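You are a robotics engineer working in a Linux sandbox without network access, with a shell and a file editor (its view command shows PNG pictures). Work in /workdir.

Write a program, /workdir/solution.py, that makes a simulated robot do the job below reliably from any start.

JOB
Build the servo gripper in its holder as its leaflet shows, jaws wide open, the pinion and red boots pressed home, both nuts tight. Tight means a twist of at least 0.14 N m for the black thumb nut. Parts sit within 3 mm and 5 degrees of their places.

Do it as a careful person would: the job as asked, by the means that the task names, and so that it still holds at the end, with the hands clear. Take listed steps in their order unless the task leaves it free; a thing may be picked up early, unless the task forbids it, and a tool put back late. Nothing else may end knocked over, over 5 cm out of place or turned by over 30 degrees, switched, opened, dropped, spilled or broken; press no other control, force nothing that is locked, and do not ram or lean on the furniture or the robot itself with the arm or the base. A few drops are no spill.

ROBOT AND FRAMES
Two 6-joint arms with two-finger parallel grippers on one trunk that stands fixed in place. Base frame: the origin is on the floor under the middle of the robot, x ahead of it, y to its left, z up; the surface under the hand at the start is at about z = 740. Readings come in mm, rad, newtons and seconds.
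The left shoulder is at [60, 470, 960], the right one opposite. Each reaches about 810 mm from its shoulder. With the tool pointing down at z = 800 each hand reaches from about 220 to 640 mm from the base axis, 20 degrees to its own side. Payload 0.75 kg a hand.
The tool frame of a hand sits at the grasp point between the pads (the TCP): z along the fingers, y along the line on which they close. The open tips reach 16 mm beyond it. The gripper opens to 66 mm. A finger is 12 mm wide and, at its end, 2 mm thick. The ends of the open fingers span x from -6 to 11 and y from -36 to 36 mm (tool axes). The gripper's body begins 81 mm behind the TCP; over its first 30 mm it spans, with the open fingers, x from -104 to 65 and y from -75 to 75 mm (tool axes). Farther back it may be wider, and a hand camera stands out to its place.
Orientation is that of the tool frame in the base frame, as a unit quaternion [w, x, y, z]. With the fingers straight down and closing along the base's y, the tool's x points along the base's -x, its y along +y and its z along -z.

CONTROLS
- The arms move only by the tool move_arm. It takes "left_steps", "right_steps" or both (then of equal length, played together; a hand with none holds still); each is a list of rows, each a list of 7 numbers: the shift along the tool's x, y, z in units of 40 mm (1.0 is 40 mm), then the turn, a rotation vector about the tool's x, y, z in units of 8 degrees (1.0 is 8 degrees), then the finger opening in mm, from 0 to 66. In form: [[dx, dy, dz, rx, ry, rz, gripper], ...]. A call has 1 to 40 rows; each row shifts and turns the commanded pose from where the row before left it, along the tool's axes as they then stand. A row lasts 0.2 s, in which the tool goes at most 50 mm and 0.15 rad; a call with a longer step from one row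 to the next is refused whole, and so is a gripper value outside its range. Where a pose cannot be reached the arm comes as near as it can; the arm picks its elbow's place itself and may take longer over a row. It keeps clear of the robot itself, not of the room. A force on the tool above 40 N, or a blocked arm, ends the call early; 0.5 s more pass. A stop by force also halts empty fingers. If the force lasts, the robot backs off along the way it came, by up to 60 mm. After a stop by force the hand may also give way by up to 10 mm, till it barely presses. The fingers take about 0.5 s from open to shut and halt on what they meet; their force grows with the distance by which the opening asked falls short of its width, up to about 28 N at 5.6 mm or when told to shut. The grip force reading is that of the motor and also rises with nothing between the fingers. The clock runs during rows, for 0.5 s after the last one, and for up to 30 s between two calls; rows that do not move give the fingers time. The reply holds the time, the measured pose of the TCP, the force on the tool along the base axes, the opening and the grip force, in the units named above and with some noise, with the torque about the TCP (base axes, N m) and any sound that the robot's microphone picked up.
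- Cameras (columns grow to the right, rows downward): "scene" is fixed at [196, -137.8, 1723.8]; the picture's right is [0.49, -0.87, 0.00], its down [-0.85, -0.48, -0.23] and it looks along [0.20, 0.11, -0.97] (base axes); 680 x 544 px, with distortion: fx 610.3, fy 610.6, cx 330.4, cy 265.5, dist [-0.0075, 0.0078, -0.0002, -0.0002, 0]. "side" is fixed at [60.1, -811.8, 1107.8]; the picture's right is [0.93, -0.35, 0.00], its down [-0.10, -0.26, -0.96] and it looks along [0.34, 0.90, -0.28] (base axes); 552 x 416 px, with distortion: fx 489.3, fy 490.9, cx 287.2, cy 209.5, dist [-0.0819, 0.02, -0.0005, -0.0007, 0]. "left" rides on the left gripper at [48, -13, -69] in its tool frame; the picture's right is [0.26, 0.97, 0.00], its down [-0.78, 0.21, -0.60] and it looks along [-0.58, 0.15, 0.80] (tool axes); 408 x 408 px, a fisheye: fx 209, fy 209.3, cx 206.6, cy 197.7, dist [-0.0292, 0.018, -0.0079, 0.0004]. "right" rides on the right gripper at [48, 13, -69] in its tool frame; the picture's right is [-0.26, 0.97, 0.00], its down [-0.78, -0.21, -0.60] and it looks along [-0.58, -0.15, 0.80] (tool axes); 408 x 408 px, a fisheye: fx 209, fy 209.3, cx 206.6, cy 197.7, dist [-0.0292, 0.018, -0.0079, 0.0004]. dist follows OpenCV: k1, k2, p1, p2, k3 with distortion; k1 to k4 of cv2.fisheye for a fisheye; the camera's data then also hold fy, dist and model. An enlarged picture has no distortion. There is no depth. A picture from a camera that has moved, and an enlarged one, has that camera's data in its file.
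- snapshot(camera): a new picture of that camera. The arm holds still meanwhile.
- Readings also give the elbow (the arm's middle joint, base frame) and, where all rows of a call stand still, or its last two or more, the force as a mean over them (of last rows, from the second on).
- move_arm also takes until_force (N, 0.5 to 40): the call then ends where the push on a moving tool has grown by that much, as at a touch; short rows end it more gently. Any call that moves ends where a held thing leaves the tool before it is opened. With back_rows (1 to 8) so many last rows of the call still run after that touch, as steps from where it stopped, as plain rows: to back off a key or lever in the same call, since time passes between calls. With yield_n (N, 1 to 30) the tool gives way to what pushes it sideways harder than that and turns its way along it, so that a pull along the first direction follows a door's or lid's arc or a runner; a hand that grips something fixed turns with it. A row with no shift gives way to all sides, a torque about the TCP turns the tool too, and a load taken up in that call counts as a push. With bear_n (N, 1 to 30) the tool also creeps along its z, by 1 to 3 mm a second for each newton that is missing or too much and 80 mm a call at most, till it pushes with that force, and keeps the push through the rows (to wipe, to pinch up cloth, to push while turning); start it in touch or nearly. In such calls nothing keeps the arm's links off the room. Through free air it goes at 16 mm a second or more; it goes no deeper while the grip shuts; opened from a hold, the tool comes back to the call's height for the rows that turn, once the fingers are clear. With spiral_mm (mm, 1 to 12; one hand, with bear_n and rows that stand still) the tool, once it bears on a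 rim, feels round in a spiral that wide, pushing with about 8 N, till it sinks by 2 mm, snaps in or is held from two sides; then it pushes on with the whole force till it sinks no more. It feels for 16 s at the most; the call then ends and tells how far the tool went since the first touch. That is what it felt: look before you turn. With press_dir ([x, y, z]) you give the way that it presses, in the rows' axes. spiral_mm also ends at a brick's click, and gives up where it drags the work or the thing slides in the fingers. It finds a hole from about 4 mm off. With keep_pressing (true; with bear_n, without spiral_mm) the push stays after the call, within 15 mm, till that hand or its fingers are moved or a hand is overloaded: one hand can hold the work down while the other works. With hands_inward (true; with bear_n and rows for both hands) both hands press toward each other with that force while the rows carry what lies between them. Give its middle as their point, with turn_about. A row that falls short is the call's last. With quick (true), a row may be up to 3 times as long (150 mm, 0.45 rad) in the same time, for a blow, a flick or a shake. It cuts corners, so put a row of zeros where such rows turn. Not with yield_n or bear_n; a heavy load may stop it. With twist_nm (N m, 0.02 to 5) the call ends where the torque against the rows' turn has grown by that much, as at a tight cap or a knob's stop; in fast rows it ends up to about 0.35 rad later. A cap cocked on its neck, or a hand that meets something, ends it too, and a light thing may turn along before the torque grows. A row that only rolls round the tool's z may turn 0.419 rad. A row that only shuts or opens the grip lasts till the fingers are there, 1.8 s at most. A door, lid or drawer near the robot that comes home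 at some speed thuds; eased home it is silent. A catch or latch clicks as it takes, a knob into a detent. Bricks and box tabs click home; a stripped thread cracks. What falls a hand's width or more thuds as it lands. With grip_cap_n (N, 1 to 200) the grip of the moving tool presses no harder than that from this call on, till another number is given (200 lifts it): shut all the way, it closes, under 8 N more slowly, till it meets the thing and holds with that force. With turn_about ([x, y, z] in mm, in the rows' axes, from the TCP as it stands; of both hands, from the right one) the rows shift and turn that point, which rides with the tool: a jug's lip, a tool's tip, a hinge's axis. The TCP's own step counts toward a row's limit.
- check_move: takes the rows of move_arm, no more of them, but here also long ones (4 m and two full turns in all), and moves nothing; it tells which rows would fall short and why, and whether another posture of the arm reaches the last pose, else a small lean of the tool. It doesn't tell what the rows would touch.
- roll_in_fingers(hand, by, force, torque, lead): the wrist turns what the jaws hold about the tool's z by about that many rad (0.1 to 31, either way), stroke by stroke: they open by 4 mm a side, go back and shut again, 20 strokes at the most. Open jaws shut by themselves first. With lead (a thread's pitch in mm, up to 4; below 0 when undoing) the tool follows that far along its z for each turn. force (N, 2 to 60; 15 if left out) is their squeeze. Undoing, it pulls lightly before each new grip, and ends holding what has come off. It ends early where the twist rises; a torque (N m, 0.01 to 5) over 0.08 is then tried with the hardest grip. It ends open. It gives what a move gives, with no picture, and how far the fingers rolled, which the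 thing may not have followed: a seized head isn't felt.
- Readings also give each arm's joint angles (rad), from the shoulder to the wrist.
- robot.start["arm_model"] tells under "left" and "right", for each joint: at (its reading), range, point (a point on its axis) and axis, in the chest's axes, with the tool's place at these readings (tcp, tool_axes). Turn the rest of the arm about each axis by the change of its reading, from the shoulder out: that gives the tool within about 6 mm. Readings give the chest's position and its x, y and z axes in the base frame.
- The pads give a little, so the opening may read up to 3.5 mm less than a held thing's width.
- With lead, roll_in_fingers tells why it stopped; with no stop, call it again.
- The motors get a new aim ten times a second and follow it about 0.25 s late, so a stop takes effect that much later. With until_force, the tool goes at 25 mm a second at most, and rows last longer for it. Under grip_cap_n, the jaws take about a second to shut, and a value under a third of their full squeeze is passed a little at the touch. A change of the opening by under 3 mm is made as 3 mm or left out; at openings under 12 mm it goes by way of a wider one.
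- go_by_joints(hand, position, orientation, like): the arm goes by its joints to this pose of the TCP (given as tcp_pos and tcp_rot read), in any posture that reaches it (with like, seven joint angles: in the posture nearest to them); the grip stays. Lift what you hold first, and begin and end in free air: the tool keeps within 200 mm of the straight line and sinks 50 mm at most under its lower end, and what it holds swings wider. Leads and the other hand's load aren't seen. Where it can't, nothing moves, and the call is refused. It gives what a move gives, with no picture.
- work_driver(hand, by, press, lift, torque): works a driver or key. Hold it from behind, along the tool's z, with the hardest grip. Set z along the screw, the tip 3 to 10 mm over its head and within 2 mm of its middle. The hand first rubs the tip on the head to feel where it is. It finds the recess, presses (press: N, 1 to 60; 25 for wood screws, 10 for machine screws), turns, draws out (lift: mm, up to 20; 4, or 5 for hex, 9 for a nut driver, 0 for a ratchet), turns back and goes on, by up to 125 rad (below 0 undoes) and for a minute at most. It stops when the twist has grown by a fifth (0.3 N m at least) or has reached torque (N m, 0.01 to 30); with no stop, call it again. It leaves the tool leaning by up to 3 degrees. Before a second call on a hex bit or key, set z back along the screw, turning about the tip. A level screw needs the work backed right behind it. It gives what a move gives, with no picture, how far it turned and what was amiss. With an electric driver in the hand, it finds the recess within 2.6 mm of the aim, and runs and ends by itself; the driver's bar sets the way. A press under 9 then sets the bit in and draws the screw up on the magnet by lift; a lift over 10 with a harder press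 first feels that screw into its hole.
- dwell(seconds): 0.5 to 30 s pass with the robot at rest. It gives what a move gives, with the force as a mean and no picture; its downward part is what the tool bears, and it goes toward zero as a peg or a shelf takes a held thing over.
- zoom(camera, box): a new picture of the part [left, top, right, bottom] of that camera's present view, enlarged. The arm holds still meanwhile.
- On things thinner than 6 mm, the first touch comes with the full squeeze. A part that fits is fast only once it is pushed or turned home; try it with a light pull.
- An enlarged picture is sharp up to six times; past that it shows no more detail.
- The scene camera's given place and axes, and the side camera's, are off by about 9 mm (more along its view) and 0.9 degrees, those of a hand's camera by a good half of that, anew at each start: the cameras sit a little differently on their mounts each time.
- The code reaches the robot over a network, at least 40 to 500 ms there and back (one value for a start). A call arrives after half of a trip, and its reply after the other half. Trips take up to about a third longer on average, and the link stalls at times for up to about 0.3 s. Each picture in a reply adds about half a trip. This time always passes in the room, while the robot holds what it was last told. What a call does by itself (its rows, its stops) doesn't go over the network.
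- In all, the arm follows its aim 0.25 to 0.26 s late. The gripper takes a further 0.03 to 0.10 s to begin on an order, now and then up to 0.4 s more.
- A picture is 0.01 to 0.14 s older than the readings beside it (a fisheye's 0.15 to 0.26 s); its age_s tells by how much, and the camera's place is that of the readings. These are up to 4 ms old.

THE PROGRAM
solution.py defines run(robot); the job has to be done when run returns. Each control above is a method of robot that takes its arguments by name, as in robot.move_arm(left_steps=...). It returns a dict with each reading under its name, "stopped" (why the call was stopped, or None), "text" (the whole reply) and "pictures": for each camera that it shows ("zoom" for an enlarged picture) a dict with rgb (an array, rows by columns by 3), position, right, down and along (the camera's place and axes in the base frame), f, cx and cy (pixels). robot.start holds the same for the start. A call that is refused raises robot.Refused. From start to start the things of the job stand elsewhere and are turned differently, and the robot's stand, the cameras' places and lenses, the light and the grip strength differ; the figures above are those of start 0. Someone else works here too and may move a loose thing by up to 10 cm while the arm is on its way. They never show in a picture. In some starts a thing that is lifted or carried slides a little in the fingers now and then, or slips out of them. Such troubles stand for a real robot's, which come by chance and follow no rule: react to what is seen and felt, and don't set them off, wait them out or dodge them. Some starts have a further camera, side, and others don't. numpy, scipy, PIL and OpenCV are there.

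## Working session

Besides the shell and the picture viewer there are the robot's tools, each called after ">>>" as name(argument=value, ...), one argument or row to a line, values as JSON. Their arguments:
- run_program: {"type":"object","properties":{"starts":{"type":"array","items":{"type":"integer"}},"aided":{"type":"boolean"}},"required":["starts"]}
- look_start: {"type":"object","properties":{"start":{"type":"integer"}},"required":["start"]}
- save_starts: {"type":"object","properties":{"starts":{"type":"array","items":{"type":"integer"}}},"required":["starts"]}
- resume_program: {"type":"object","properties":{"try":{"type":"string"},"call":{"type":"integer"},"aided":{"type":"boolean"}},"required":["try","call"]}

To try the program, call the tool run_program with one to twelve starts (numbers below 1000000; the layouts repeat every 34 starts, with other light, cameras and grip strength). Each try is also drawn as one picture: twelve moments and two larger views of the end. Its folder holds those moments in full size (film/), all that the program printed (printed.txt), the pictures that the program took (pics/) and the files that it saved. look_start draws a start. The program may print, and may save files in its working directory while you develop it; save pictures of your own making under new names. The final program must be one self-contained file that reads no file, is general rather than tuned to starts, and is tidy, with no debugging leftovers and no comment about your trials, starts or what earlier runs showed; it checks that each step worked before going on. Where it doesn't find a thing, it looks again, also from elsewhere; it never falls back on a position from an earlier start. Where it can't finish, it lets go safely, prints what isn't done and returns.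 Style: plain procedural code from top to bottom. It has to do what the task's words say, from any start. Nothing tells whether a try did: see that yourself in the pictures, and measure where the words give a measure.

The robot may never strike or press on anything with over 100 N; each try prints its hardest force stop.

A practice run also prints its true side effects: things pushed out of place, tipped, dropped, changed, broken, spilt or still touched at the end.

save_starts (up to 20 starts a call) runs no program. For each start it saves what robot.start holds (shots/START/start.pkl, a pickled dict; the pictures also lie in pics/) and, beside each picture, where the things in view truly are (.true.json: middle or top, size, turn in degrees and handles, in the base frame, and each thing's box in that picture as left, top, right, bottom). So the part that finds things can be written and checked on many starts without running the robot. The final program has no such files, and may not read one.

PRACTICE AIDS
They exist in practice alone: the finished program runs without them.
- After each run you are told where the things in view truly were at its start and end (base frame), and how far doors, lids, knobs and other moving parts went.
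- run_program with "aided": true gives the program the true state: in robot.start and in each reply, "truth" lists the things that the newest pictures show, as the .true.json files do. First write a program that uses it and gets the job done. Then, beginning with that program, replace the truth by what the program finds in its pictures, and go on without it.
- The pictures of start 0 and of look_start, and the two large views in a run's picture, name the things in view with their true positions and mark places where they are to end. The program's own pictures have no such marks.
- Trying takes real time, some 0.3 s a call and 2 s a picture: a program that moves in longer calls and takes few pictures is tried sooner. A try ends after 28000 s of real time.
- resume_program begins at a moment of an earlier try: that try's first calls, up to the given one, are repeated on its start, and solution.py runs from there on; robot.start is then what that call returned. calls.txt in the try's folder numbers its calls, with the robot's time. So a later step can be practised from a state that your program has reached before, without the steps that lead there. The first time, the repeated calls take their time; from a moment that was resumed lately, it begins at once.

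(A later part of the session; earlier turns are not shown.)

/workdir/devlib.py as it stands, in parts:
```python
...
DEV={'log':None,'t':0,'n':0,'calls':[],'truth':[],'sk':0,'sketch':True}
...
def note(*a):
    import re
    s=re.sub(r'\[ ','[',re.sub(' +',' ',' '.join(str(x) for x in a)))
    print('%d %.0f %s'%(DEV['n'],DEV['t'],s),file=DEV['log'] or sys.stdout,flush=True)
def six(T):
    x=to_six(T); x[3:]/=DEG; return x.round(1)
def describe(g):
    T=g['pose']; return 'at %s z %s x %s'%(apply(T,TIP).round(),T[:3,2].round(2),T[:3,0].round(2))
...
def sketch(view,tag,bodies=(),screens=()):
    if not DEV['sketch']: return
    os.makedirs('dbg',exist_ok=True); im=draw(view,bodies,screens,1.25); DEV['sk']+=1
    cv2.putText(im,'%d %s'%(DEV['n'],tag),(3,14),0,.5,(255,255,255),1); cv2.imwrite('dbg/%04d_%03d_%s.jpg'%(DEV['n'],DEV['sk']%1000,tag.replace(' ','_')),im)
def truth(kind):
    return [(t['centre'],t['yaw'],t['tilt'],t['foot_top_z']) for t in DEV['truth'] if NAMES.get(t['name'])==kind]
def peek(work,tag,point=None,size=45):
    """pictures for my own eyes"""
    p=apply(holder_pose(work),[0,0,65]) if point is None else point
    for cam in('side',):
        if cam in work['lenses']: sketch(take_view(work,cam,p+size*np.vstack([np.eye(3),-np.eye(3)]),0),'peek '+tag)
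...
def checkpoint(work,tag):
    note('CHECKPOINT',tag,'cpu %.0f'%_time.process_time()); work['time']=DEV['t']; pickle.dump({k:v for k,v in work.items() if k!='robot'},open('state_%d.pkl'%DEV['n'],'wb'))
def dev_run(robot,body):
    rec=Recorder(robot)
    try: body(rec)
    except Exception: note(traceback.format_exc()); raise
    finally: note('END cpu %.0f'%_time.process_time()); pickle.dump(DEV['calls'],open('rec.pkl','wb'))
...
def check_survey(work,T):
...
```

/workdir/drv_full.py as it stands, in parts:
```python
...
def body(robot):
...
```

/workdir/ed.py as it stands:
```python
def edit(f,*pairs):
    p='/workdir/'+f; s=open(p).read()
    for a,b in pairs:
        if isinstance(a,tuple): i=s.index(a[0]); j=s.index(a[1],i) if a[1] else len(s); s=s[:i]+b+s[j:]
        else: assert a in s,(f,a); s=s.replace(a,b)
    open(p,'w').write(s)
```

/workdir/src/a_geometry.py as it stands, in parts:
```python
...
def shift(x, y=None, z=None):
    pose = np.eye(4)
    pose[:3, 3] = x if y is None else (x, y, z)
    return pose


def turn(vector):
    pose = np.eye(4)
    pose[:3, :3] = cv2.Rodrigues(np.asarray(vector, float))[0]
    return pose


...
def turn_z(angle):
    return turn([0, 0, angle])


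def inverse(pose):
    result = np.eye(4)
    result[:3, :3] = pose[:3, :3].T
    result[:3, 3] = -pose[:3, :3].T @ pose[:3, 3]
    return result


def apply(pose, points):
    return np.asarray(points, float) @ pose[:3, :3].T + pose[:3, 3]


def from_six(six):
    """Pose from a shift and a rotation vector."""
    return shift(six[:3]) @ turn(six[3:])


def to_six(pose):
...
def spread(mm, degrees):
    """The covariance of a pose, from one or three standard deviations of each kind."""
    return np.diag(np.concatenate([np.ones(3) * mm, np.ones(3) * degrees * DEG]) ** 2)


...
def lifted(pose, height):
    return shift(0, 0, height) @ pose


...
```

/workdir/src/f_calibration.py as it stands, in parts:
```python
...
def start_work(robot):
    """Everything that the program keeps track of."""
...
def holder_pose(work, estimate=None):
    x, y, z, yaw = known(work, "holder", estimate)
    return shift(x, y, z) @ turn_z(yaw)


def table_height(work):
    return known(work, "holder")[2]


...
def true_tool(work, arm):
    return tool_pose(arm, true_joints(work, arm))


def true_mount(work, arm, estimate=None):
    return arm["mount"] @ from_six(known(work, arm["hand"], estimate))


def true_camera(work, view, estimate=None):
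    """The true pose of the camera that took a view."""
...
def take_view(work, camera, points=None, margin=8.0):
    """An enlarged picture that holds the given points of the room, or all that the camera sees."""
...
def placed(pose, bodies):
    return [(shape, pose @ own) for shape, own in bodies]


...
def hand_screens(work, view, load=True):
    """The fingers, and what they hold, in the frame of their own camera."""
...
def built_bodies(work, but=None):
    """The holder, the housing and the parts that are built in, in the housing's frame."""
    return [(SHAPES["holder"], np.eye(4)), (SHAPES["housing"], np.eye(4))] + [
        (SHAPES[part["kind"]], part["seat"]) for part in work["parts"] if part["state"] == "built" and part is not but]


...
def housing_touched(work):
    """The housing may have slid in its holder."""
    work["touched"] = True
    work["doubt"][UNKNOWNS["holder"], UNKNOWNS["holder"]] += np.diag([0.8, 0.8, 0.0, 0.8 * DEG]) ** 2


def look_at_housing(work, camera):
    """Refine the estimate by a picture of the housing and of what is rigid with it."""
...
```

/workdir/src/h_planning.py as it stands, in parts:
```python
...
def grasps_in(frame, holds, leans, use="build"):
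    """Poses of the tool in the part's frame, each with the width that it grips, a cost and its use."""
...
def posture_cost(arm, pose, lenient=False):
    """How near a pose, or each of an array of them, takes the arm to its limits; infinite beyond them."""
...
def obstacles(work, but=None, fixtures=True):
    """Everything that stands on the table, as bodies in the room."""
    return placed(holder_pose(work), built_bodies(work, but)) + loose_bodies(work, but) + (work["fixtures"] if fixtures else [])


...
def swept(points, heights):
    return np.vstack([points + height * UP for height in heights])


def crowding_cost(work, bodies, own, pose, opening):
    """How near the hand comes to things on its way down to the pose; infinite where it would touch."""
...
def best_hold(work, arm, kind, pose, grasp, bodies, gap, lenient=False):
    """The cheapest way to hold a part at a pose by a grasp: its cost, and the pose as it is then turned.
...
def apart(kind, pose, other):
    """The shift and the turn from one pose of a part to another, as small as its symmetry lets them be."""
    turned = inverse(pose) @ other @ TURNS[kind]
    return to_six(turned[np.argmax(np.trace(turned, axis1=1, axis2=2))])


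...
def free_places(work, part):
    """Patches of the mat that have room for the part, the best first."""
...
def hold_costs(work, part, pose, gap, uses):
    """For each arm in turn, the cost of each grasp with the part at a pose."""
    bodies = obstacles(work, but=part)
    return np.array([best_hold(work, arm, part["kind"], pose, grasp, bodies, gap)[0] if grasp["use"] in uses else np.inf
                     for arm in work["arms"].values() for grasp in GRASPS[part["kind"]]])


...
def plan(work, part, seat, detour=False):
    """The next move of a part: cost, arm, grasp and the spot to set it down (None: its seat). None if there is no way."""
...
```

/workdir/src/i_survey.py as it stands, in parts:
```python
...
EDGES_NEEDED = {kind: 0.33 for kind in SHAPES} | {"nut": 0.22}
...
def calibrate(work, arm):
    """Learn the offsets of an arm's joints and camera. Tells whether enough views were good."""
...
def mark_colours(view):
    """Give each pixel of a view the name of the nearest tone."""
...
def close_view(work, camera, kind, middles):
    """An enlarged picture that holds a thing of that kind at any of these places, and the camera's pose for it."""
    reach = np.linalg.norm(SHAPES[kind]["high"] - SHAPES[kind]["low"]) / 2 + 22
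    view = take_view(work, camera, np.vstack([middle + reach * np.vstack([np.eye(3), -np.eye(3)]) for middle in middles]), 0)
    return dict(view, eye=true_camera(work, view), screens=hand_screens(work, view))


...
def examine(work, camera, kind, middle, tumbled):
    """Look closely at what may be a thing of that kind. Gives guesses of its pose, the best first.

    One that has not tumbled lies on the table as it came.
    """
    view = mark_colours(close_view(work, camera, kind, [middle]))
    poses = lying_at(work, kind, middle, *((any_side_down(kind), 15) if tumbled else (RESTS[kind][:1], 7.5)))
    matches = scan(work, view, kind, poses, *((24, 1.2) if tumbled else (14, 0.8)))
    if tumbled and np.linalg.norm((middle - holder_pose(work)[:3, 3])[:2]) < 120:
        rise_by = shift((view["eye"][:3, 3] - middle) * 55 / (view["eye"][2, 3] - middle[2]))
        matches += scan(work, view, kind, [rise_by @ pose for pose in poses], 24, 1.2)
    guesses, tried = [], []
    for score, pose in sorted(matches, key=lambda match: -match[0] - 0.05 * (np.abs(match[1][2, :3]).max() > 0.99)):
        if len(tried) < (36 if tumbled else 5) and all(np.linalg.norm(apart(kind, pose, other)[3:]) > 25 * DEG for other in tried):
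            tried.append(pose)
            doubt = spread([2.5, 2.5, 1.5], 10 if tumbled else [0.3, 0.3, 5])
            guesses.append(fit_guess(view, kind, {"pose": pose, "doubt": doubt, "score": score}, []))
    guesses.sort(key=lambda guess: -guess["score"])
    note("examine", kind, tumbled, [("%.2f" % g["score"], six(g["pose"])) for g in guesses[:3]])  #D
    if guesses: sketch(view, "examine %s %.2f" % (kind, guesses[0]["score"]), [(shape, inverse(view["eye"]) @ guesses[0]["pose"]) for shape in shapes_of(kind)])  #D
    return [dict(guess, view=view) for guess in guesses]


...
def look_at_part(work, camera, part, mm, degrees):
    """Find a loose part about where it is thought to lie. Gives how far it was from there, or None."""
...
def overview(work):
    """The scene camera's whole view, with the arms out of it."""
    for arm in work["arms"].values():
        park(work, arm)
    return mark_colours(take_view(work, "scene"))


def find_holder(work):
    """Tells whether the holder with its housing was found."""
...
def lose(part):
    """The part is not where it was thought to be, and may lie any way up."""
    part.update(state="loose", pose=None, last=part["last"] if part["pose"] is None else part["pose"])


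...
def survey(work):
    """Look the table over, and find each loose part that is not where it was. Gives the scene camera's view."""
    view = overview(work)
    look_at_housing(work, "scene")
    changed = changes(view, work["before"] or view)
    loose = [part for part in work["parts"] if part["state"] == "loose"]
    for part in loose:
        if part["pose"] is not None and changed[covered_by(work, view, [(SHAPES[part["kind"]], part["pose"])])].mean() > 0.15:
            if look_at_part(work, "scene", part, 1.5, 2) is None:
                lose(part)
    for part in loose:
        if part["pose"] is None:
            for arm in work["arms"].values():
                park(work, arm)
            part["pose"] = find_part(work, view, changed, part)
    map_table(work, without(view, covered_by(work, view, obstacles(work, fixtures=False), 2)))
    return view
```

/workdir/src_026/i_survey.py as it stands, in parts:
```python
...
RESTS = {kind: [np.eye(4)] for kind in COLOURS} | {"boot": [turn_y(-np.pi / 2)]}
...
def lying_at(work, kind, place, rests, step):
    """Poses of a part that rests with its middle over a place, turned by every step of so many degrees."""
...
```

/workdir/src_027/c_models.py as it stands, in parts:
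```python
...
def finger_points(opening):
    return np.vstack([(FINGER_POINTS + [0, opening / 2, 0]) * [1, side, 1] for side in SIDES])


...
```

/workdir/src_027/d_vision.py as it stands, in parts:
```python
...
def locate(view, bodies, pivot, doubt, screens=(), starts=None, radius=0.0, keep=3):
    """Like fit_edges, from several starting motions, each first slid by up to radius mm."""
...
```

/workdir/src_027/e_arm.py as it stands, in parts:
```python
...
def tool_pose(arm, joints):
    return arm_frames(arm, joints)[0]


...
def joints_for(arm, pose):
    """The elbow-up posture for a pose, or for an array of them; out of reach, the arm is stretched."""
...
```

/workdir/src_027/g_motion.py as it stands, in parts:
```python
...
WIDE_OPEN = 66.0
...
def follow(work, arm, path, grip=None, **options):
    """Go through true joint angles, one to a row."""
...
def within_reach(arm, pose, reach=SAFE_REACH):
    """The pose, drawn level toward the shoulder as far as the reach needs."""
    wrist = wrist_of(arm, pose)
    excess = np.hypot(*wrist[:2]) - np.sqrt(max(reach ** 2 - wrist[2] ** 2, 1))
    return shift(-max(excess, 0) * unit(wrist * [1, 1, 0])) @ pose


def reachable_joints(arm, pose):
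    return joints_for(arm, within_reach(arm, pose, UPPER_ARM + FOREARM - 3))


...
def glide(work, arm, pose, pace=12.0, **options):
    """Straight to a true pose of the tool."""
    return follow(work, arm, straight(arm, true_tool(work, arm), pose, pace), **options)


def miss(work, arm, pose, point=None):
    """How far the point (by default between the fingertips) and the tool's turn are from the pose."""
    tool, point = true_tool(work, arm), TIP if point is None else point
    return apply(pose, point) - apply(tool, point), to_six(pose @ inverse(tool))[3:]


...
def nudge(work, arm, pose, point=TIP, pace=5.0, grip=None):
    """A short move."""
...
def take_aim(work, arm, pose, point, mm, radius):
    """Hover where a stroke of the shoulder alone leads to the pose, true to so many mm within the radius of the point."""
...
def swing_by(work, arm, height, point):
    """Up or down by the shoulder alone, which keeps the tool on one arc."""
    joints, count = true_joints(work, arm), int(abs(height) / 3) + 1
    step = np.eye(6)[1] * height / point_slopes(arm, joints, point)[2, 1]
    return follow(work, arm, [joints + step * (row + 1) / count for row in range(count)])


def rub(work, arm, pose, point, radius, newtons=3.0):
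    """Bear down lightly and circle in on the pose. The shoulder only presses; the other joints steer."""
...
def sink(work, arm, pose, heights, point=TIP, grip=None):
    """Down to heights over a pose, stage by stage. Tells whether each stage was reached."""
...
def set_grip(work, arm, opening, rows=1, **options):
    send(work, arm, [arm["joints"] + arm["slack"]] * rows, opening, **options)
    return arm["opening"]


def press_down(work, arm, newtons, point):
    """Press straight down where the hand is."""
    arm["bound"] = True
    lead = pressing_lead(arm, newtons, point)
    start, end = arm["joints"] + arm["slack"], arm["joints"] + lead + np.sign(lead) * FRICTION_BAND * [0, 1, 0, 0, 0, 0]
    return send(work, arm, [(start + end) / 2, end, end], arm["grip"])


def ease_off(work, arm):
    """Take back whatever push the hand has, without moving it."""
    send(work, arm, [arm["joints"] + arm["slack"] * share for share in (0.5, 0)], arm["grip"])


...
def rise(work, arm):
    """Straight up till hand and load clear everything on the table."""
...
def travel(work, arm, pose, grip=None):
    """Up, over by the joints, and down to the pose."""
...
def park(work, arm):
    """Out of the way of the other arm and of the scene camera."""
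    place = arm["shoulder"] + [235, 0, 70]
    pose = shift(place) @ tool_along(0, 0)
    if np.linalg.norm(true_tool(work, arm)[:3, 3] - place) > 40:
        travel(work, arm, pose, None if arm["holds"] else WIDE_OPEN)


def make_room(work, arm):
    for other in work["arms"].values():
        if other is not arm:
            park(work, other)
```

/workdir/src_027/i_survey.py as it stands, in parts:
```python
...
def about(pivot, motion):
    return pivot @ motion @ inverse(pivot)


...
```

```bash
cd /workdir && python - <<'E'
from ed import edit
edit('src/i_survey.py',('''            for arm in work["arms"].values():
                park(work, arm)
            part["pose"] = find_part''','''            part["pose"] = find_part'''),
('''    view = mark_colours(close_view(work, camera, kind, [middle]))''','''    make_room(work, work["arms"].get(camera))
    view = mark_colours(close_view(work, camera, kind, [middle]))'''),
('''    for arm in work["arms"].values():
        park(work, arm)
    return mark_colours(take_view(work, "scene"))''','''    make_room(work)
    return mark_colours(take_view(work, "scene"))'''))
edit('src/g_motion.py',('def make_room(work, arm):\n','def make_room(work, arm=None):\n    """Park every arm but the given one."""\n'))
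E
cat > src/j_handling.py <<'E'
# ---------------------------------------------------------------------------
# Taking parts and setting them down
# ---------------------------------------------------------------------------

LOOK_HEIGHT = 45.0

# The hardest squeeze for each kind, in newtons. A rubber boot has to stay open for its post.
SQUEEZE = {kind: 200 for kind in HOLDS} | {"boot": 9}


def look_in_hand(work, arm, mm, degrees):
    """Find how the part sits in the fingers, searching farther if it has slid. Tells whether it was found."""
    kind, before = arm["holds"]["kind"], arm["in hand"]
    tool, best = inverse(true_mount(work, arm)), {"found": 0.0}
    pivot = tool @ shift(TIP)
    about_up = (true_tool(work, arm)[2, :3] if arm["grasp"]["use"] == "askew" else np.zeros(3)) * 15 * DEG
    for mm, degrees, turns in ((mm, degrees, 1), (7, 9, 5)):
        view = take_view(work, arm["hand"], apply(true_tool(work, arm) @ before, SHAPES[kind]["corners"]), 3 + 2 * mm)
        starts = [np.eye(4)] + [turn(axis * k) for axis in (np.array([0, degrees * DEG, 0]), about_up)
                                for k in range(-turns, turns + 1) if k and axis.any()]
        screens = hand_screens(work, view, load=False)
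        fit = locate(view, [(SHAPES[kind], tool @ before)], pivot,
                     spread([mm, 0.8, mm], [1.0 + 8 * about_up.any(), 2 * degrees, 1.0 + 8 * about_up.any()]), screens,
                     [about(pivot, start) for start in starts], 2.5 * mm, keep=2 + turns)
        note("in hand", "found %.2f n %d" % (fit["found"], fit["count"]), six(from_six(fit["six"])))  #D
        sketch(view, "in hand", [(SHAPES[kind], fit["motion"] @ tool @ before)], screens)  #D
        if fit["count"] > 20 and fit["found"] > best["found"] + 0.04:
            best = fit
        if best["found"] > max(1.3 * EDGES_NEEDED[kind], 0.8 * arm["best found"]):
            break
    if best["found"] < max(EDGES_NEEDED[kind], 0.55 * arm["best found"]):
        return False
    arm["in hand"], arm["best found"] = about(shift(TIP), from_six(best["six"])) @ before, best["found"]
    return True


def grasp_pose(work, arm, part, grasp):
    """Where the tool has to be for the grasp, or None if it does not work there."""
    cost, pose = best_hold(work, arm, part["kind"], part["pose"], grasp, obstacles(work, but=part), APPROACH_GAP - 1, lenient=True)
    if cost > 29:
        return None
    part["pose"] = pose
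    return pose @ grasp["pose"]


def grip(work, arm, kind):
    """Shut the fingers on a part. Gives their opening."""
    set_grip(work, arm, 0, 2, grip_cap_n=SQUEEZE[kind])
    for _ in range(3 if SQUEEZE[kind] < 28 else 0):
        before = arm["opening"]
        if before - set_grip(work, arm, 0, 2) < 0.6:
            break
    return arm["opening"]


def pick_up(work, arm, part, grasp):
    """Take a loose part and lift it off the table. Tells whether it is seen in the fingers."""
    make_room(work, arm)
    travel(work, arm, lifted(grasp_pose(work, arm, part, grasp), LOOK_HEIGHT), WIDE_OPEN)
    off = look_at_part(work, arm["hand"], part, 5, 8)
    if off is not None and off > 2:
        off = look_at_part(work, arm["hand"], part, 1.5, 3)
    if off is None:
        lose(part)
        return False
    pose = grasp_pose(work, arm, part, grasp)
    if pose is None:
        return False
    opening = min(grasp["width"] + 2 * APPROACH_GAP, WIDE_OPEN)
    glide(work, arm, lifted(pose, 24), 6.0, grip=opening)
    if sink(work, arm, pose, (14, 5, 0)):
        look_at_part(work, arm["hand"], part, 1.5, 3)
        width = grip(work, arm, part["kind"])
        note("gripped", width, grasp["width"], truth(part["kind"]))  #D
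        if max(grasp["width"] * (1 if grasp["use"] == "build" else 0.6) - 5.5, 0.3) < width < grasp["width"] + 1.5:
            slip = to_six(inverse(true_tool(work, arm) @ shift(TIP)) @ part["pose"] @ grasp["pose"] @ shift(TIP))
            note("slip", six(from_six(slip)))  #D
            arm.update({"holds": part, "width": width, "grasp": grasp, "best found": 0.0,
                        "in hand": about(shift(TIP), from_six(slip * [1, 0, 1, 0, 1, 0])) @ inverse(grasp["pose"])})
            part["state"] = "held"
            glide(work, arm, lifted(true_tool(work, arm), 25), 6.0)
            return look_in_hand(work, arm, 1.0, 1.5)
        set_grip(work, arm, opening)
    glide(work, arm, within_reach(arm, lifted(true_tool(work, arm), 30)), 8.0)
    lose(part)
    return False


def carrying_to(arm, pose):
    """Where the tool has to be for the held part to have this pose."""
    return pose @ inverse(arm["in hand"])


def hold_for(work, arm, pose):
    """The cost of having the held part at a pose, and the pose, turned as its symmetry allows and as the hand needs it.

    The hold counts as the planned one unless the part has slid in the fingers.
    """
    grasp = dict(arm["grasp"], pose=inverse(arm["in hand"]))
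    slid = to_six(inverse(arm["grasp"]["pose"] @ shift(TIP)) @ grasp["pose"] @ shift(TIP))
    as_planned = np.linalg.norm(slid[:3]) < 3 and np.linalg.norm(slid[3:]) < 5 * DEG
    return best_hold(work, arm, arm["holds"]["kind"], pose, arm["grasp"] if as_planned else grasp,
                     obstacles(work), RELEASE_GAP - 1, lenient=True)


def let_go(work, arm, width):
    """Open the fingers a little and draw them off upward."""
    ease_off(work, arm)
    start = true_tool(work, arm)
    set_grip(work, arm, min(width + 2 * RELEASE_GAP + 2, WIDE_OPEN), grip_cap_n=200)
    note("opened", miss(work, arm, start)[0].round(1), arm["force"].round())  #D
    arm.update(holds=None, bound=False)
    nudge(work, arm, lifted(start, 8))
    glide(work, arm, within_reach(arm, lifted(start, 40)), 8.0)


def any_spot(work, arm):
    """The best pose on the free mat for the part as it is held."""
    part = arm["holds"]
    as_taken = shift(-part["pose"][:3, 3]) @ part["pose"]
    choices = [(hold_for(work, arm, spot)[0] + 8 * (rest is as_taken), spot) for place in free_places(work, part)[:6]
               for rest in [*RESTS[part["kind"]], as_taken] for spot in lying_at(work, part["kind"], place, [rest], 30)]
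    return min(choices, key=lambda choice: choice[0], default=(0, part["pose"]))[1]


def set_down(work, arm, spot=None):
    """Stand the held part on the table; by touch alone, if it is not seen in the fingers."""
    part = arm["holds"]
    for _ in range(2):
        if spot is None or hold_for(work, arm, spot)[0] > 29:
            spot = any_spot(work, arm)
        spot = hold_for(work, arm, spot)[1]
        travel(work, arm, lifted(carrying_to(arm, spot), 30))
        seen = look_in_hand(work, arm, 2.5, 4)
        if hold_for(work, arm, spot)[0] < 29:
            break
    pose = carrying_to(arm, spot)
    pose = lifted(pose, max(0.0, table_height(work) + 3 - apply(pose, np.vstack([HAND_CORNERS, finger_points(arm["width"])]))[:, 2].min() - 2))
    if seen:
        sink(work, arm, pose, (14, 4))
    arm["bound"] = True
    sink(work, arm, pose, (-2.5,) if seen else np.arange(25.5, -3, -4))
    let_go(work, arm, max(arm["width"], arm["grasp"]["width"] - 1))
    part.update(state="loose", pose=spot)
    if not seen or look_at_part(work, arm["hand"], part, 3, 6) is None:
        lose(part)


def free_hands(work):
    """After a slip or a failed try: set down what the fingers still pinch, and go clear."""
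    for arm in work["arms"].values():
        while arm["holds"]:
            part, arm["width"] = arm["holds"], 0.0
            try:
                ease_off(work, arm)
                arm["bound"] = False
                if set_grip(work, arm, 0, 3) > 1.0:
                    arm["width"] = arm["opening"]
                    glide(work, arm, within_reach(arm, lifted(true_tool(work, arm), 25)), 6.0)
                    set_down(work, arm)
                else:
                    arm["holds"] = None
                    lose(part)
            except Slipped:
                continue
        arm["bound"] = False
        rise(work, arm)
E
cat > src/k_steps.py <<'E'
# ---------------------------------------------------------------------------
# Building in
# ---------------------------------------------------------------------------

JAW_OPEN, BOOT_HEIGHT = 39.6, 29.6

# The leaflet's steps in their order, with each part's seat in the housing's frame.
STEPS = [("servo", shift(10, 0, 7.7)), ("plate", shift(0, 0, 45)), ("pinion", shift(0, 0, 45.5)),
         ("rack", shift(JAW_OPEN, 0, 49)), ("rack", turn_z(np.pi) @ shift(JAW_OPEN, 0, 49)), ("cover", shift(0, 0, 57)),
         ("nut", shift(0, STUD_Y, 65)), ("nut", shift(0, -STUD_Y, 65)),
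         ("boot", shift(JAW_OPEN, 0, 49 + BOOT_HEIGHT)), ("boot", turn_z(np.pi) @ shift(JAW_OPEN, 0, 49 + BOOT_HEIGHT))]

# For each kind: how high over its seat it first touches, how far it has to sink from there to be in,
# and how high it may stand once it is let go.
ENTRY = {"servo": 25.5, "plate": 28, "pinion": 4.5, "rack": 9, "cover": 16, "nut": 8, "boot": 20.5}
ENTERED = {kind: 4.2 for kind in ENTRY} | {"pinion": 2.6}
STANDS_HIGH = {kind: 2.8 for kind in ENTRY} | {"pinion": 4.5, "nut": 9.5, "boot": 14}

# For each kind: how truly it has to be aimed in mm, and how far from its middle that still counts.
FITS = {"servo": (0.3, 20), "plate": (0.25, 33), "pinion": (0.25, 12), "rack": (0.3, 35), "cover": (0.25, 33),
        "nut": (0.25, 0), "boot": (0.5, 10)}
OFFSETS = [(0, 0), (0, 0), (0.8, 0), (-0.8, 0), (0, 0.8), (0, -0.8), (1.1, 1.1), (-1.1, -1.1), (1.1, -1.1), (-1.1, 1.1)]


def over_seat(work, arm, seat, height):
    return carrying_to(arm, lifted(holder_pose(work) @ seat, height))


def seat_miss(work, arm, seat):
    """How the held part lies against its seat, along the holder's axes."""
    pose = inverse(holder_pose(work)) @ true_tool(work, arm) @ arm["in hand"]
    return np.concatenate([pose[:3, 3] - seat[:3, 3], to_six(pose @ inverse(seat))[3:]])


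def look_at_built(work, camera, part, heights=(0,)):
    """How a part that was built in lies against its seat, along the seat's axes, or None if it is not seen there."""
    kind, pose = part["kind"], holder_pose(work) @ part["seat"]
    slides = 12 if kind in ("rack", "boot") else 2
    view = take_view(work, camera, swept(apply(pose, SHAPES[kind]["corners"]), heights), 6 + slides)
    to_camera = inverse(true_camera(work, view))
    screens = hand_screens(work, view) + placed(to_camera @ holder_pose(work), built_bodies(work, but=part))
    pivot = to_camera @ pose
    starts = [about(pivot, shift(along, 0, height)) for height in heights for along in ((0, -6, 6) if slides > 2 else (0,))]
    fit = locate(view, [(SHAPES[kind], pivot)], pivot, spread([slides, 1.0, 1.5 + max(heights)], 2), screens, starts, 4)
    note("built", kind, camera, "found %.2f n %d" % (fit["found"], fit["count"]), six(from_six(fit["six"])))  #D
    sketch(view, "built", [(SHAPES[kind], fit["motion"] @ pivot)], screens)  #D
    return fit["six"] if fit["found"] > EDGES_NEEDED[kind] and fit["count"] > 20 else None


def is_seated(kind, off):
    """Whether a part that lies so far off its seat is in it, if not yet pressed or screwed home or slid open."""
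    if off is None:
        return False
    along = 14 if kind in ("rack", "boot") else 2.8
    turned = abs(off[5]) if SYMMETRY[kind] <= 2 else 0
    return (abs(off[0]) < along and abs(off[1]) < 2.8 and -4 < off[2] < STANDS_HIGH[kind]
            and max(np.hypot(*off[3:5]), turned) < (9 if kind in ("nut", "boot") else 4.5) * DEG)


def jaw_parts(work, seat):
    """The rack and the boot that are built in on the seat's side."""
    return [part for part in work["parts"] if part["state"] == "built" and part["kind"] in ("rack", "boot")
            and part["seat"][0, 3] * seat[0, 3] > 0]


def jaw_place(work, camera, seat):
    """Look how far out the jaw on the seat's side has slid, and keep that in mind. Gives how far, or None."""
    parts = sorted(jaw_parts(work, seat), key=lambda part: part["kind"])
    off = look_at_built(work, camera, parts[0])
    if not is_seated(parts[0]["kind"], off):
        return None
    place = min(abs((parts[0]["seat"] @ from_six(off))[0, 3]), JAW_OPEN + 1.2)
    for part in parts:
        part["seat"] = shift(np.sign(seat[0, 3]) * place - part["seat"][0, 3], 0, 0) @ part["seat"]
    return place


def seat_now(work, kind, seat):
    """A boot's seat goes with its rack."""
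    if kind != "boot":
        return seat
    return shift(jaw_parts(work, seat)[0]["seat"][0, 3] - seat[0, 3], 0, 0) @ seat


def look_again(work, arm, seat, mm, degrees):
    """Look at the held part and at where it is to go. Tells whether it is still held so that it can go there."""
    seen = look_in_hand(work, arm, mm, degrees)
    look_at_housing(work, arm["hand"])
    return seen and hold_for(work, arm, holder_pose(work) @ seat)[0] < 29


def bring_over(work, arm, seat):
    """Bring the held part close over its seat. Gives the seat, turned as the hand needs it, or None if it can't go in."""
    kind, (cost, pose) = arm["holds"]["kind"], hold_for(work, arm, holder_pose(work) @ seat)
    if cost > 29:
        return None
    angles = stroke_range(work, arm, pose, arm["grasp"]) if kind == "nut" else []
    seat = inverse(holder_pose(work)) @ pose @ turn_z(angles[len(angles) // 4] if len(angles) else 0)
    travel(work, arm, over_seat(work, arm, seat, ENTRY[kind] + 22))
    if not look_again(work, arm, seat, 2.5, 4):
        return None
    if kind == "boot":
        jaw_place(work, arm["hand"], seat)
        seat = seat_now(work, kind, seat)
    sink(work, arm, over_seat(work, arm, seat, ENTRY[kind]), (11,), arm["in hand"][:3, 3])
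    return seat if look_again(work, arm, seat, 0.6, 1) else None


def peck(work, arm, seat, offset):
    """One try to get the held part started in its seat, so far off the seat's axis. Tells whether it went in."""
    kind, point = arm["holds"]["kind"], arm["in hand"][:3, 3]
    pose = over_seat(work, arm, shift(*offset, 0) @ seat, ENTRY[kind])
    take_aim(work, arm, pose, point, *FITS[kind])
    arm["bound"] = True
    for depth in (3.5, 6.0, None):
        if depth:
            swing_by(work, arm, miss(work, arm, pose, point)[0][2] - depth, point)
        else:
            rub(work, arm, pose, point, FITS[kind][1])
        note("peck", offset, depth, six(from_six(seat_miss(work, arm, lifted(seat, ENTRY[kind])))), arm["force"].round())  #D
        if miss(work, arm, pose, point)[0][2] > ENTERED[kind]:
            return True
    return kind == "nut"


def slide_down(work, arm, seat):
    """Lower a part that has gone in for as far as it slides. Gives its height over the seat."""
    kind, point = arm["holds"]["kind"], arm["in hand"][:3, 3]
    height, stalls = seat_miss(work, arm, seat)[2], 0
    while height > 0.3 and stalls < 3:
        before = height
        nudge(work, arm, over_seat(work, arm, seat, max(height - 6, -3.5)), point)
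        height = seat_miss(work, arm, seat)[2]
        note("slid", six(from_six(seat_miss(work, arm, seat))), arm["force"].round())  #D
        if before - height < 1.5 and height < (6 if kind == "boot" else 2.5):
            break
        if before - height < 1.5:
            rub(work, arm, over_seat(work, arm, seat, 0), point, FITS[kind][1], 4.0)
            height, stalls = seat_miss(work, arm, seat)[2], stalls + 1
            note("rubbed", six(from_six(seat_miss(work, arm, seat))), arm["force"].round())  #D
    return height


def draw_out(work, arm, seat):
    """Lift the held part clear of its seat again."""
    kind, point = arm["holds"]["kind"], arm["in hand"][:3, 3]
    ease_off(work, arm)
    for up in np.arange(seat_miss(work, arm, seat)[2] + 6, ENTRY[kind], 6):
        nudge(work, arm, over_seat(work, arm, seat, up), point)
    swing_by(work, arm, ENTRY[kind] + 5 - seat_miss(work, arm, seat)[2], point)
    arm["bound"] = False


def lower_in(work, arm, seat):
    """Get the held part into its seat. Tells whether it went down far enough."""
    kind = arm["holds"]["kind"]
    for offset in OFFSETS:
        sink(work, arm, over_seat(work, arm, seat, ENTRY[kind]), (5,), arm["in hand"][:3, 3])
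        entered = peck(work, arm, seat, offset)
        housing_touched(work)
        peek(work, "peck")  #D
        if entered:
            look_again(work, arm, seat, 0.6, 1.5)
            off = seat_miss(work, arm, seat)
            if np.hypot(*off[:2]) < 3 and kind == "nut" or kind != "nut" and slide_down(work, arm, seat) < STANDS_HIGH[kind]:
                return True
        draw_out(work, arm, seat)
        if not look_again(work, arm, seat, 1.0, 3):
            break
    return False


def press_till_snap(work, arm, point, forces):
    """Press harder and harder till a snap is heard."""
    for newtons in forces:
        if "snap" in work["heard"] or press_down(work, arm, newtons, point):
            break
        note("pressed", newtons, apply(inverse(holder_pose(work)) @ true_tool(work, arm), point).round(1), arm["force"], repr(work["heard"]))  #D
    return "snap" in work["heard"]


def push_outward(work, arm, tool, seat):
    """Slide the jaw that the fingers hold against its end stop. The tool's pose is that for a jaw at JAW_OPEN."""
    for beyond in (1.5, 3.5):
        nudge(work, arm, shift(holder_pose(work)[:3, 0] * np.sign(seat[0, 3]) * beyond) @ tool)
        note("opened out", apply(inverse(holder_pose(work)), -miss(work, arm, tool)[0] + holder_pose(work)[:3, 3]).round(1), arm["force"].round())  #D


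def wide_open(seat):
    """The seat of a rack or a boot with its jaw wide open."""
    return shift(np.sign(seat[0, 3]) * JAW_OPEN - seat[0, 3], 0, 0) @ seat


def build_in(work, arm, seat):
    """Put the held part into its seat and let go of it. If it does not go in, the hand keeps it."""
    part = arm["holds"]
    kind, seat = part["kind"], bring_over(work, arm, seat)
    work["heard"] = ""
    if seat is None or not lower_in(work, arm, seat @ shift(-1.2 * (kind == "rack"), 0, 0)):
        return
    if kind in ("pinion", "boot"):
        press_till_snap(work, arm, arm["in hand"][:3, 3], (8, 12, 16) if kind == "pinion" else (7,))
        ease_off(work, arm)
    if kind in ("rack", "boot"):
        seat = wide_open(seat)
        push_outward(work, arm, over_seat(work, arm, seat, seat_miss(work, arm, seat)[2] - 1), seat)
    if kind == "nut":
        start_thread(work, arm, seat)
    let_go(work, arm, max(arm["width"], arm["grasp"]["width"] - 1))
    part.update(state="built", seat=seat, home="snap" in work["heard"], pose=holder_pose(work) @ seat)
    look_at_housing(work, arm["hand"])
    peek(work, "let go")  #D
    if not is_seated(kind, look_at_built(work, arm["hand"], part, np.arange(0, STANDS_HIGH[kind], 3.5))):
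        lose(part)


def push_home(work, part):
    """Press a part that stands on its seat home with the shut fingertips. Tells whether it is home."""
    pose = holder_pose(work) @ part["seat"]
    top, own = pose @ shift(0, 0, SHAPES[part["kind"]]["high"][2]), (SHAPES[part["kind"]], lifted(pose, -2))
    grasps = grasps_in(np.eye(4), [(0, 0, 0, heading, 0, 0) for heading in range(0, 360, 20)], np.arange(0, 51, 10))
    choices = [(posture_cost(arm, top @ grasp["pose"]) + 3 * grasp["cost"], arm, grasp) for arm in work["arms"].values() for grasp in grasps]
    choices.sort(key=lambda choice: choice[0])
    _, arm, grasp = min(choices[:40], key=lambda choice: choice[0] + crowding_cost(
        work, obstacles(work, but=part), own, top @ choice[2]["pose"], 0))
    make_room(work, arm)
    travel(work, arm, lifted(top @ grasp["pose"], 38), 0)
    look_at_housing(work, arm["hand"])
    off = look_at_built(work, arm["hand"], part, np.arange(0, STANDS_HIGH[part["kind"]], 3.5))
    off = np.zeros(6) if off is None else off
    tool = holder_pose(work) @ part["seat"] @ shift(off[0], 0, SHAPES[part["kind"]]["high"][2]) @ grasp["pose"]
    height, work["heard"] = max(off[2], 0), ""
    sink(work, arm, tool, (height + 14, height + 5))
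    arm["bound"] = True
    sink(work, arm, tool, np.arange(height, -3, -3))
    press_till_snap(work, arm, TIP, (10, 15, 20, 24, 28, 31))
    height = -miss(work, arm, tool)[0][2]
    peek(work, "pushed")  #D
    ease_off(work, arm)
    arm["bound"] = False
    housing_touched(work)
    glide(work, arm, within_reach(arm, lifted(tool, 35)), 8.0)
    note("pushed", height, repr(work["heard"]), truth(part["kind"]))  #D
    return "snap" in work["heard"] or height < 0.8


def open_jaw(work, part):
    """Take a jaw by its post or its boot and slide it wide open."""
    holds = list(itertools.product(work["arms"].values(), GRASPS[part["kind"]]))
    costs = hold_costs(work, part, holder_pose(work) @ part["seat"], APPROACH_GAP - 1, ("build",)) + [grasp["cost"] for _, grasp in holds]
    if costs.min() == np.inf:
        return
    arm, grasp = holds[np.argmin(costs)]
    pose = best_hold(work, arm, part["kind"], holder_pose(work) @ part["seat"], grasp, obstacles(work, but=part), APPROACH_GAP - 1)[1]
    in_seat = inverse(holder_pose(work) @ part["seat"]) @ pose @ grasp["pose"]
    make_room(work, arm)
    travel(work, arm, lifted(pose @ grasp["pose"], LOOK_HEIGHT), min(grasp["width"] + 2 * APPROACH_GAP, WIDE_OPEN))
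    look_at_housing(work, arm["hand"])
    jaw_place(work, arm["hand"], part["seat"])
    if sink(work, arm, holder_pose(work) @ part["seat"] @ in_seat, (24, 14, 5, 0)):
        arm["bound"] = True
        grip(work, arm, part["kind"])
        push_outward(work, arm, holder_pose(work) @ wide_open(part["seat"]) @ in_seat, part["seat"])
        housing_touched(work)
    let_go(work, arm, grasp["width"])


def keep_open(work, part):
    """See to it that a jaw is wide open. Tells whether it is."""
    for tries_left in (2, 1, 0):
        make_room(work)
        look_at_housing(work, "scene")
        place = jaw_place(work, "scene", part["seat"])
        note("jaw", place, truth("rack"), truth("holder"))  #D
        if place is None or place > JAW_OPEN - (0.8 if tries_left == 2 else 1.5):
            return place is not None
        if tries_left:
            open_jaw(work, part)
    return False
E
cat > src/l_nuts.py <<'E'
# ---------------------------------------------------------------------------
# Running a nut down. The studs lie too far off for a hand that points straight
# down, so the leaning hand swings about the stud's axis, stroke by stroke.
# ---------------------------------------------------------------------------

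PITCH, STROKE_STEP, STROKE_GAP = 1.0, 7.5 * DEG, 4.5
TIGHT_TWIST = 0.14


def stroke_runs(work, arm, pose, grasp, count):
    """Of so many clockwise steps of a nut's pose, the unbroken runs over which the grasp works."""
    nut = (SHAPES["nut"], pose)
    bodies = [body for body in obstacles(work) if body[0] is not nut[0] or np.linalg.norm((body[1] - pose)[:2, 3]) > 10]
    angles = -np.arange(count) * STROKE_STEP
    tools = np.array([pose @ turn_z(angle) @ grasp["pose"] for angle in angles])
    costs, joints, runs = posture_cost(arm, tools), joints_for(arm, tools), [[]]
    for k, angle in enumerate(angles):
        works = costs[k] < 6 and crowding_cost(work, bodies, nut, tools[k], grasp["width"] + 2 * STROKE_GAP) < 6
        if not works or k and np.abs(joints[k] - joints[k - 1]).max() > 0.35:
            runs.append([])
        if works:
            runs[-1].append(angle)
    return runs


def stroke_range(work, arm, pose, grasp):
    return np.array(max(stroke_runs(work, arm, pose, grasp, 96), key=len))


def best_stroke(work, pose):
    """The arm, the grasp and the turns for the widest strokes, up to about half a turn."""
    grasps = grasps_in(np.eye(4), HOLDS["nut"], np.arange(0, 61, 10))
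    choices = [(arm, grasp, stroke_range(work, arm, pose, grasp)) for arm in work["arms"].values() for grasp in grasps]
    note([(a["hand"][0], round(np.arccos(-g["pose"][2, 2]) / DEG), len(r) * 7.5) for a, g, r in choices if len(r)])  #D
    arm, grasp, angles = max(choices, key=lambda choice: min(len(choice[2]), 30) - 3 * choice[1]["cost"] - 99 * (len(choice[2]) < 4))
    return arm, grasp, angles[max(len(angles) - 25, 0) // 2:][:25]


def stroke_path(arm, pose, grasp, angles):
    """Joint angles for the hand to follow the nut through these turns, down its thread."""
    return np.array([reachable_joints(arm, lifted(pose, (angle - angles[0]) * PITCH / (2 * np.pi)) @ turn_z(angle) @ grasp["pose"])
                     for angle in angles])


def start_thread(work, arm, seat):
    """Turn the nut that has just been set on its stud as far as the hand goes."""
    pose = holder_pose(work) @ lifted(seat, seat_miss(work, arm, seat)[2] - 3)
    angles = np.array(stroke_runs(work, arm, lifted(pose, 3), arm["grasp"], 30)[0] or [0, -STROKE_STEP])
    note("start thread", angles[[0, -1]] / DEG, truth("nut"))  #D
    follow(work, arm, stroke_path(arm, pose, {"pose": inverse(arm["in hand"])}, angles))
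    note("started", arm["force"].round(), arm["torque"], truth("nut"))  #D


def feel_stroke(work, arm, path, step, idle=None):
    """Follow a stroke so many rows at a time. Gives the twist after each piece, and whether the nut was firm.

    It is firm when the twist exceeds that of the idle stroke, or when the fingers walk off it.
    """
    twists = []
    for first in range(1, len(path), step):
        piece = path[first:first + step]
        stopped = follow(work, arm, piece)
        twists.append(arm["torque"][2])
        walked = np.linalg.norm(miss(work, arm, tool_pose(arm, piece[-1]))[0][:2])
        note("  piece", "%.2f idle %.2f walked %.1f" % (twists[-1], -9 if idle is None else idle[len(twists) - 1], walked), arm["opening"], arm["force"].round(), [t[1] for t in truth("nut")], [t[3][0] for t in truth("nut")])  #D
        if idle is not None and (stopped or walked > 4 or twists[-1] - idle[len(twists) - 1] > TIGHT_TWIST):
            return twists, True
    return twists, False


def tighten(work, part, firm_strokes):
    """Turn a nut down till so many strokes in a row have found it firm. Tells whether it is tight on its seat."""
    arm, grasp, angles = best_stroke(work, holder_pose(work) @ part["seat"])
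    if len(angles) < 4:
        return False
    opening, drop = grasp["width"] + 2 * STROKE_GAP, (angles[0] - angles[-1]) * PITCH / (2 * np.pi)

    def nut_pose(height):
        return holder_pose(work) @ lifted(part["seat"], height)

    def tool_at(height, angle):
        return nut_pose(height) @ turn_z(angle) @ grasp["pose"]

    def look_at_nut():
        look_at_housing(work, arm["hand"])
        return look_at_built(work, arm["hand"], part, np.arange(0, STANDS_HIGH["nut"], 3.5))

    make_room(work, arm)
    travel(work, arm, tool_at(34, angles[0]), opening)
    off = look_at_nut()
    height = part["height"] if off is None else np.clip(off[2], part["height"] - 1.5, part["height"] + 1)
    note("tighten", arm["hand"], describe(grasp), angles[[0, -1]] / DEG, height)  #D
    sink(work, arm, tool_at(height, angles[0]), (12, 4, 0))
    idle, firm, turned = None, 0, 0.0
    while firm < firm_strokes and turned < part["height"] + 3.5:
        for _ in range(3):
            if np.abs(miss(work, arm, tool_at(height, angles[0]))[0]).max() < 1.6:
                break
            nudge(work, arm, tool_at(height, angles[0]))
        near_seat = height < 2.4
        if near_seat and idle is None:
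            idle = feel_stroke(work, arm, stroke_path(arm, nut_pose(height), grasp, angles), 4)[0]
            reached = len(angles) - 1
        else:
            arm["bound"] = True
            if not -4.5 < grip(work, arm, "nut") - grasp["width"] < 1.5:
                break
            level = height - miss(work, arm, tool_at(height, angles[0]))[0][2] - 1.5
            path = stroke_path(arm, nut_pose(level), grasp, angles)
            twists, is_firm = feel_stroke(work, arm, path, 4 if near_seat else len(path), idle)
            reached = min(4 * len(twists), len(angles) - 1) if near_seat else len(angles) - 1
            firm = firm + 1 if is_firm else 0
            turned += drop * max(reached / (len(angles) - 1), 0.3)
            height = max(height - drop * reached / (len(angles) - 1), 0)
            housing_touched(work) if is_firm else None
            set_grip(work, arm, opening)
            arm["bound"] = False
        if firm < firm_strokes:
            if np.abs(miss(work, arm, tool_at(height, angles[reached]))[0][:2]).max() > 2.5:
                nudge(work, arm, tool_at(height, angles[reached]))
            follow(work, arm, stroke_path(arm, nut_pose(height), grasp, angles)[reached - 1::-1])
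            note("back", miss(work, arm, tool_at(height, angles[0]))[0].round(1), arm["force"].round(), [t[1] for t in truth("nut")])  #D
    let_go(work, arm, grasp["width"] + 1)
    off = look_at_nut()
    peek(work, "tightened")  #D
    part["height"] = height if off is None else max(off[2], 0)
    if not is_seated("nut", off) and firm < firm_strokes:
        lose(part)
    return firm >= firm_strokes and part["height"] < 2.5
E
cat > src/m_run.py <<'E'
# ---------------------------------------------------------------------------
# The job
# ---------------------------------------------------------------------------

TRIES_PER_STEP = 12


def set_up(work):
    """Find the holder and learn each arm's offsets. Tells whether that worked."""
    if not any(find_holder(work) for _ in range(3)):
        return False
    return all(any(calibrate(work, arm) for _ in range(2)) for arm in work["arms"].values())


def move_part(work, parts, seat, detour=False):
    """Take the handiest of the parts, and build it in or set it down on its way there."""
    plans = [(plan(work, part, holder_pose(work) @ seat, detour), part) for part in parts]
    plans = [(*choice, part) for choice, part in plans if choice]
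    if not plans:
        for part in parts:
            lose(part)
        return
    _, arm, grasp, spot, part = min(plans, key=lambda choice: choice[0])
    try:
        if not pick_up(work, arm, part, grasp):
            note("PICK FAILED", part["kind"], truth(part["kind"]))  #D
            part["failed"].append((arm, grasp["pose"]))
        elif spot is not None:
            set_down(work, arm, spot)
        else:
            build_in(work, arm, seat)
            if part["state"] != "built":
                note("BUILD FAILED", part["kind"], part["state"], truth(part["kind"]))  #D
                part["failed"].append((arm, grasp["pose"]))
    except Slipped:
        note("SLIPPED", part["kind"], arm["opening"], truth(part["kind"]))  #D
        housing_touched(work)
    free_hands(work)


def part_in(work, kind, seat):
    """The part that is in the seat, or None. One that has dropped into it counts as built in."""
    for part in work["parts"]:
        if part["kind"] == kind and part["state"] == "loose" and part["pose"] is not None:
            if is_seated(kind, apart(kind, holder_pose(work) @ seat, part["pose"])):
                part.update(state="built", seat=seat, home=False)
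        if part["kind"] == kind and part["state"] == "built" and np.linalg.norm((part["seat"] - seat)[:2, 3]) < 20:
            return part
    return None


def make_fast(work, part):
    """Press or screw a seated part home, or slide its jaw open. Tells whether it is as it should be."""
    if part["kind"] in ("pinion", "boot") and not part["home"]:
        part["home"] = push_home(work, part)
        return part["home"]
    if part["kind"] == "nut":
        return tighten(work, part, 3)
    return part["kind"] != "rack" or keep_open(work, part)


def do_step(work, kind, seat):
    """One step of the leaflet. Tells whether it is done."""
    for attempt in range(TRIES_PER_STEP):
        if part_in(work, kind, seat) is None:
            view = survey(work)
            if attempt == 0:
                work["before"] = view
            if kind == "boot":
                make_room(work)
                jaw_place(work, "scene", seat)
            check_survey(work, DEV["truth"]) if attempt == 0 and kind == "servo" else None  #D
        seat = seat_now(work, kind, seat)
        if part_in(work, kind, seat) is None:
            move_part(work, [part for part in work["parts"] if part["kind"] == kind and part["state"] == "loose"
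                             and part["pose"] is not None], seat)
        part = part_in(work, kind, seat)
        if part is not None and make_fast(work, part):
            return True
    return False


def built(work, kind):
    return [part for part in work["parts"] if part["kind"] == kind and part["state"] == "built"]


def build(work):
    """Follow the leaflet. Gives what is not done, or None."""
    if not set_up(work):
        return "nothing is built: the holder was not found, or the hands' cameras could not make it out"
    for number, (kind, seat) in enumerate(STEPS):
        if not do_step(work, kind, seat):
            return "not built in: " + ", ".join(kind for kind, _ in STEPS[number:])
        note("STEP", kind, truth(kind), truth("holder"))  #D
        checkpoint(work, "done " + kind)  #D
        if kind == "nut" and len(built(work, "nut")) == 2:
            first = min(built(work, "nut"), key=lambda part: np.linalg.norm(part["seat"][:3, 3] - STEPS[number - 1][1][:3, 3]))
            if not any(tighten(work, first, 2) for _ in range(2)):
                return "a nut is not tight, and the boots are not on"
    if not all([keep_open(work, part) for part in built(work, "boot")]):
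        return "a jaw is not wide open"
    return None


def run(robot):
    work = start_work(robot)
    work["parts"] = [{"kind": kind, "state": "loose", "pose": None, "last": None, "failed": [], "height": 6.5}
                     for kind, _ in STEPS]
    try:
        undone = build(work)
    except robot.Refused as refusal:
        undone = "stopped, since the robot refused a move: %s" % refusal
    free_hands(work)
    make_room(work)
    print(undone or "The gripper is built.")
E
cat > solution.py <<'E'
import sys; sys.path.insert(0,'/workdir')
from base import *
import base
def run(robot):
    DEV['sketch']=True
    dev_run(robot,base.run)
E
sed -i 's/SEATS/STEPS/g' devlib.py t33.py; python -c "import base"
```

```text
(no output)
```

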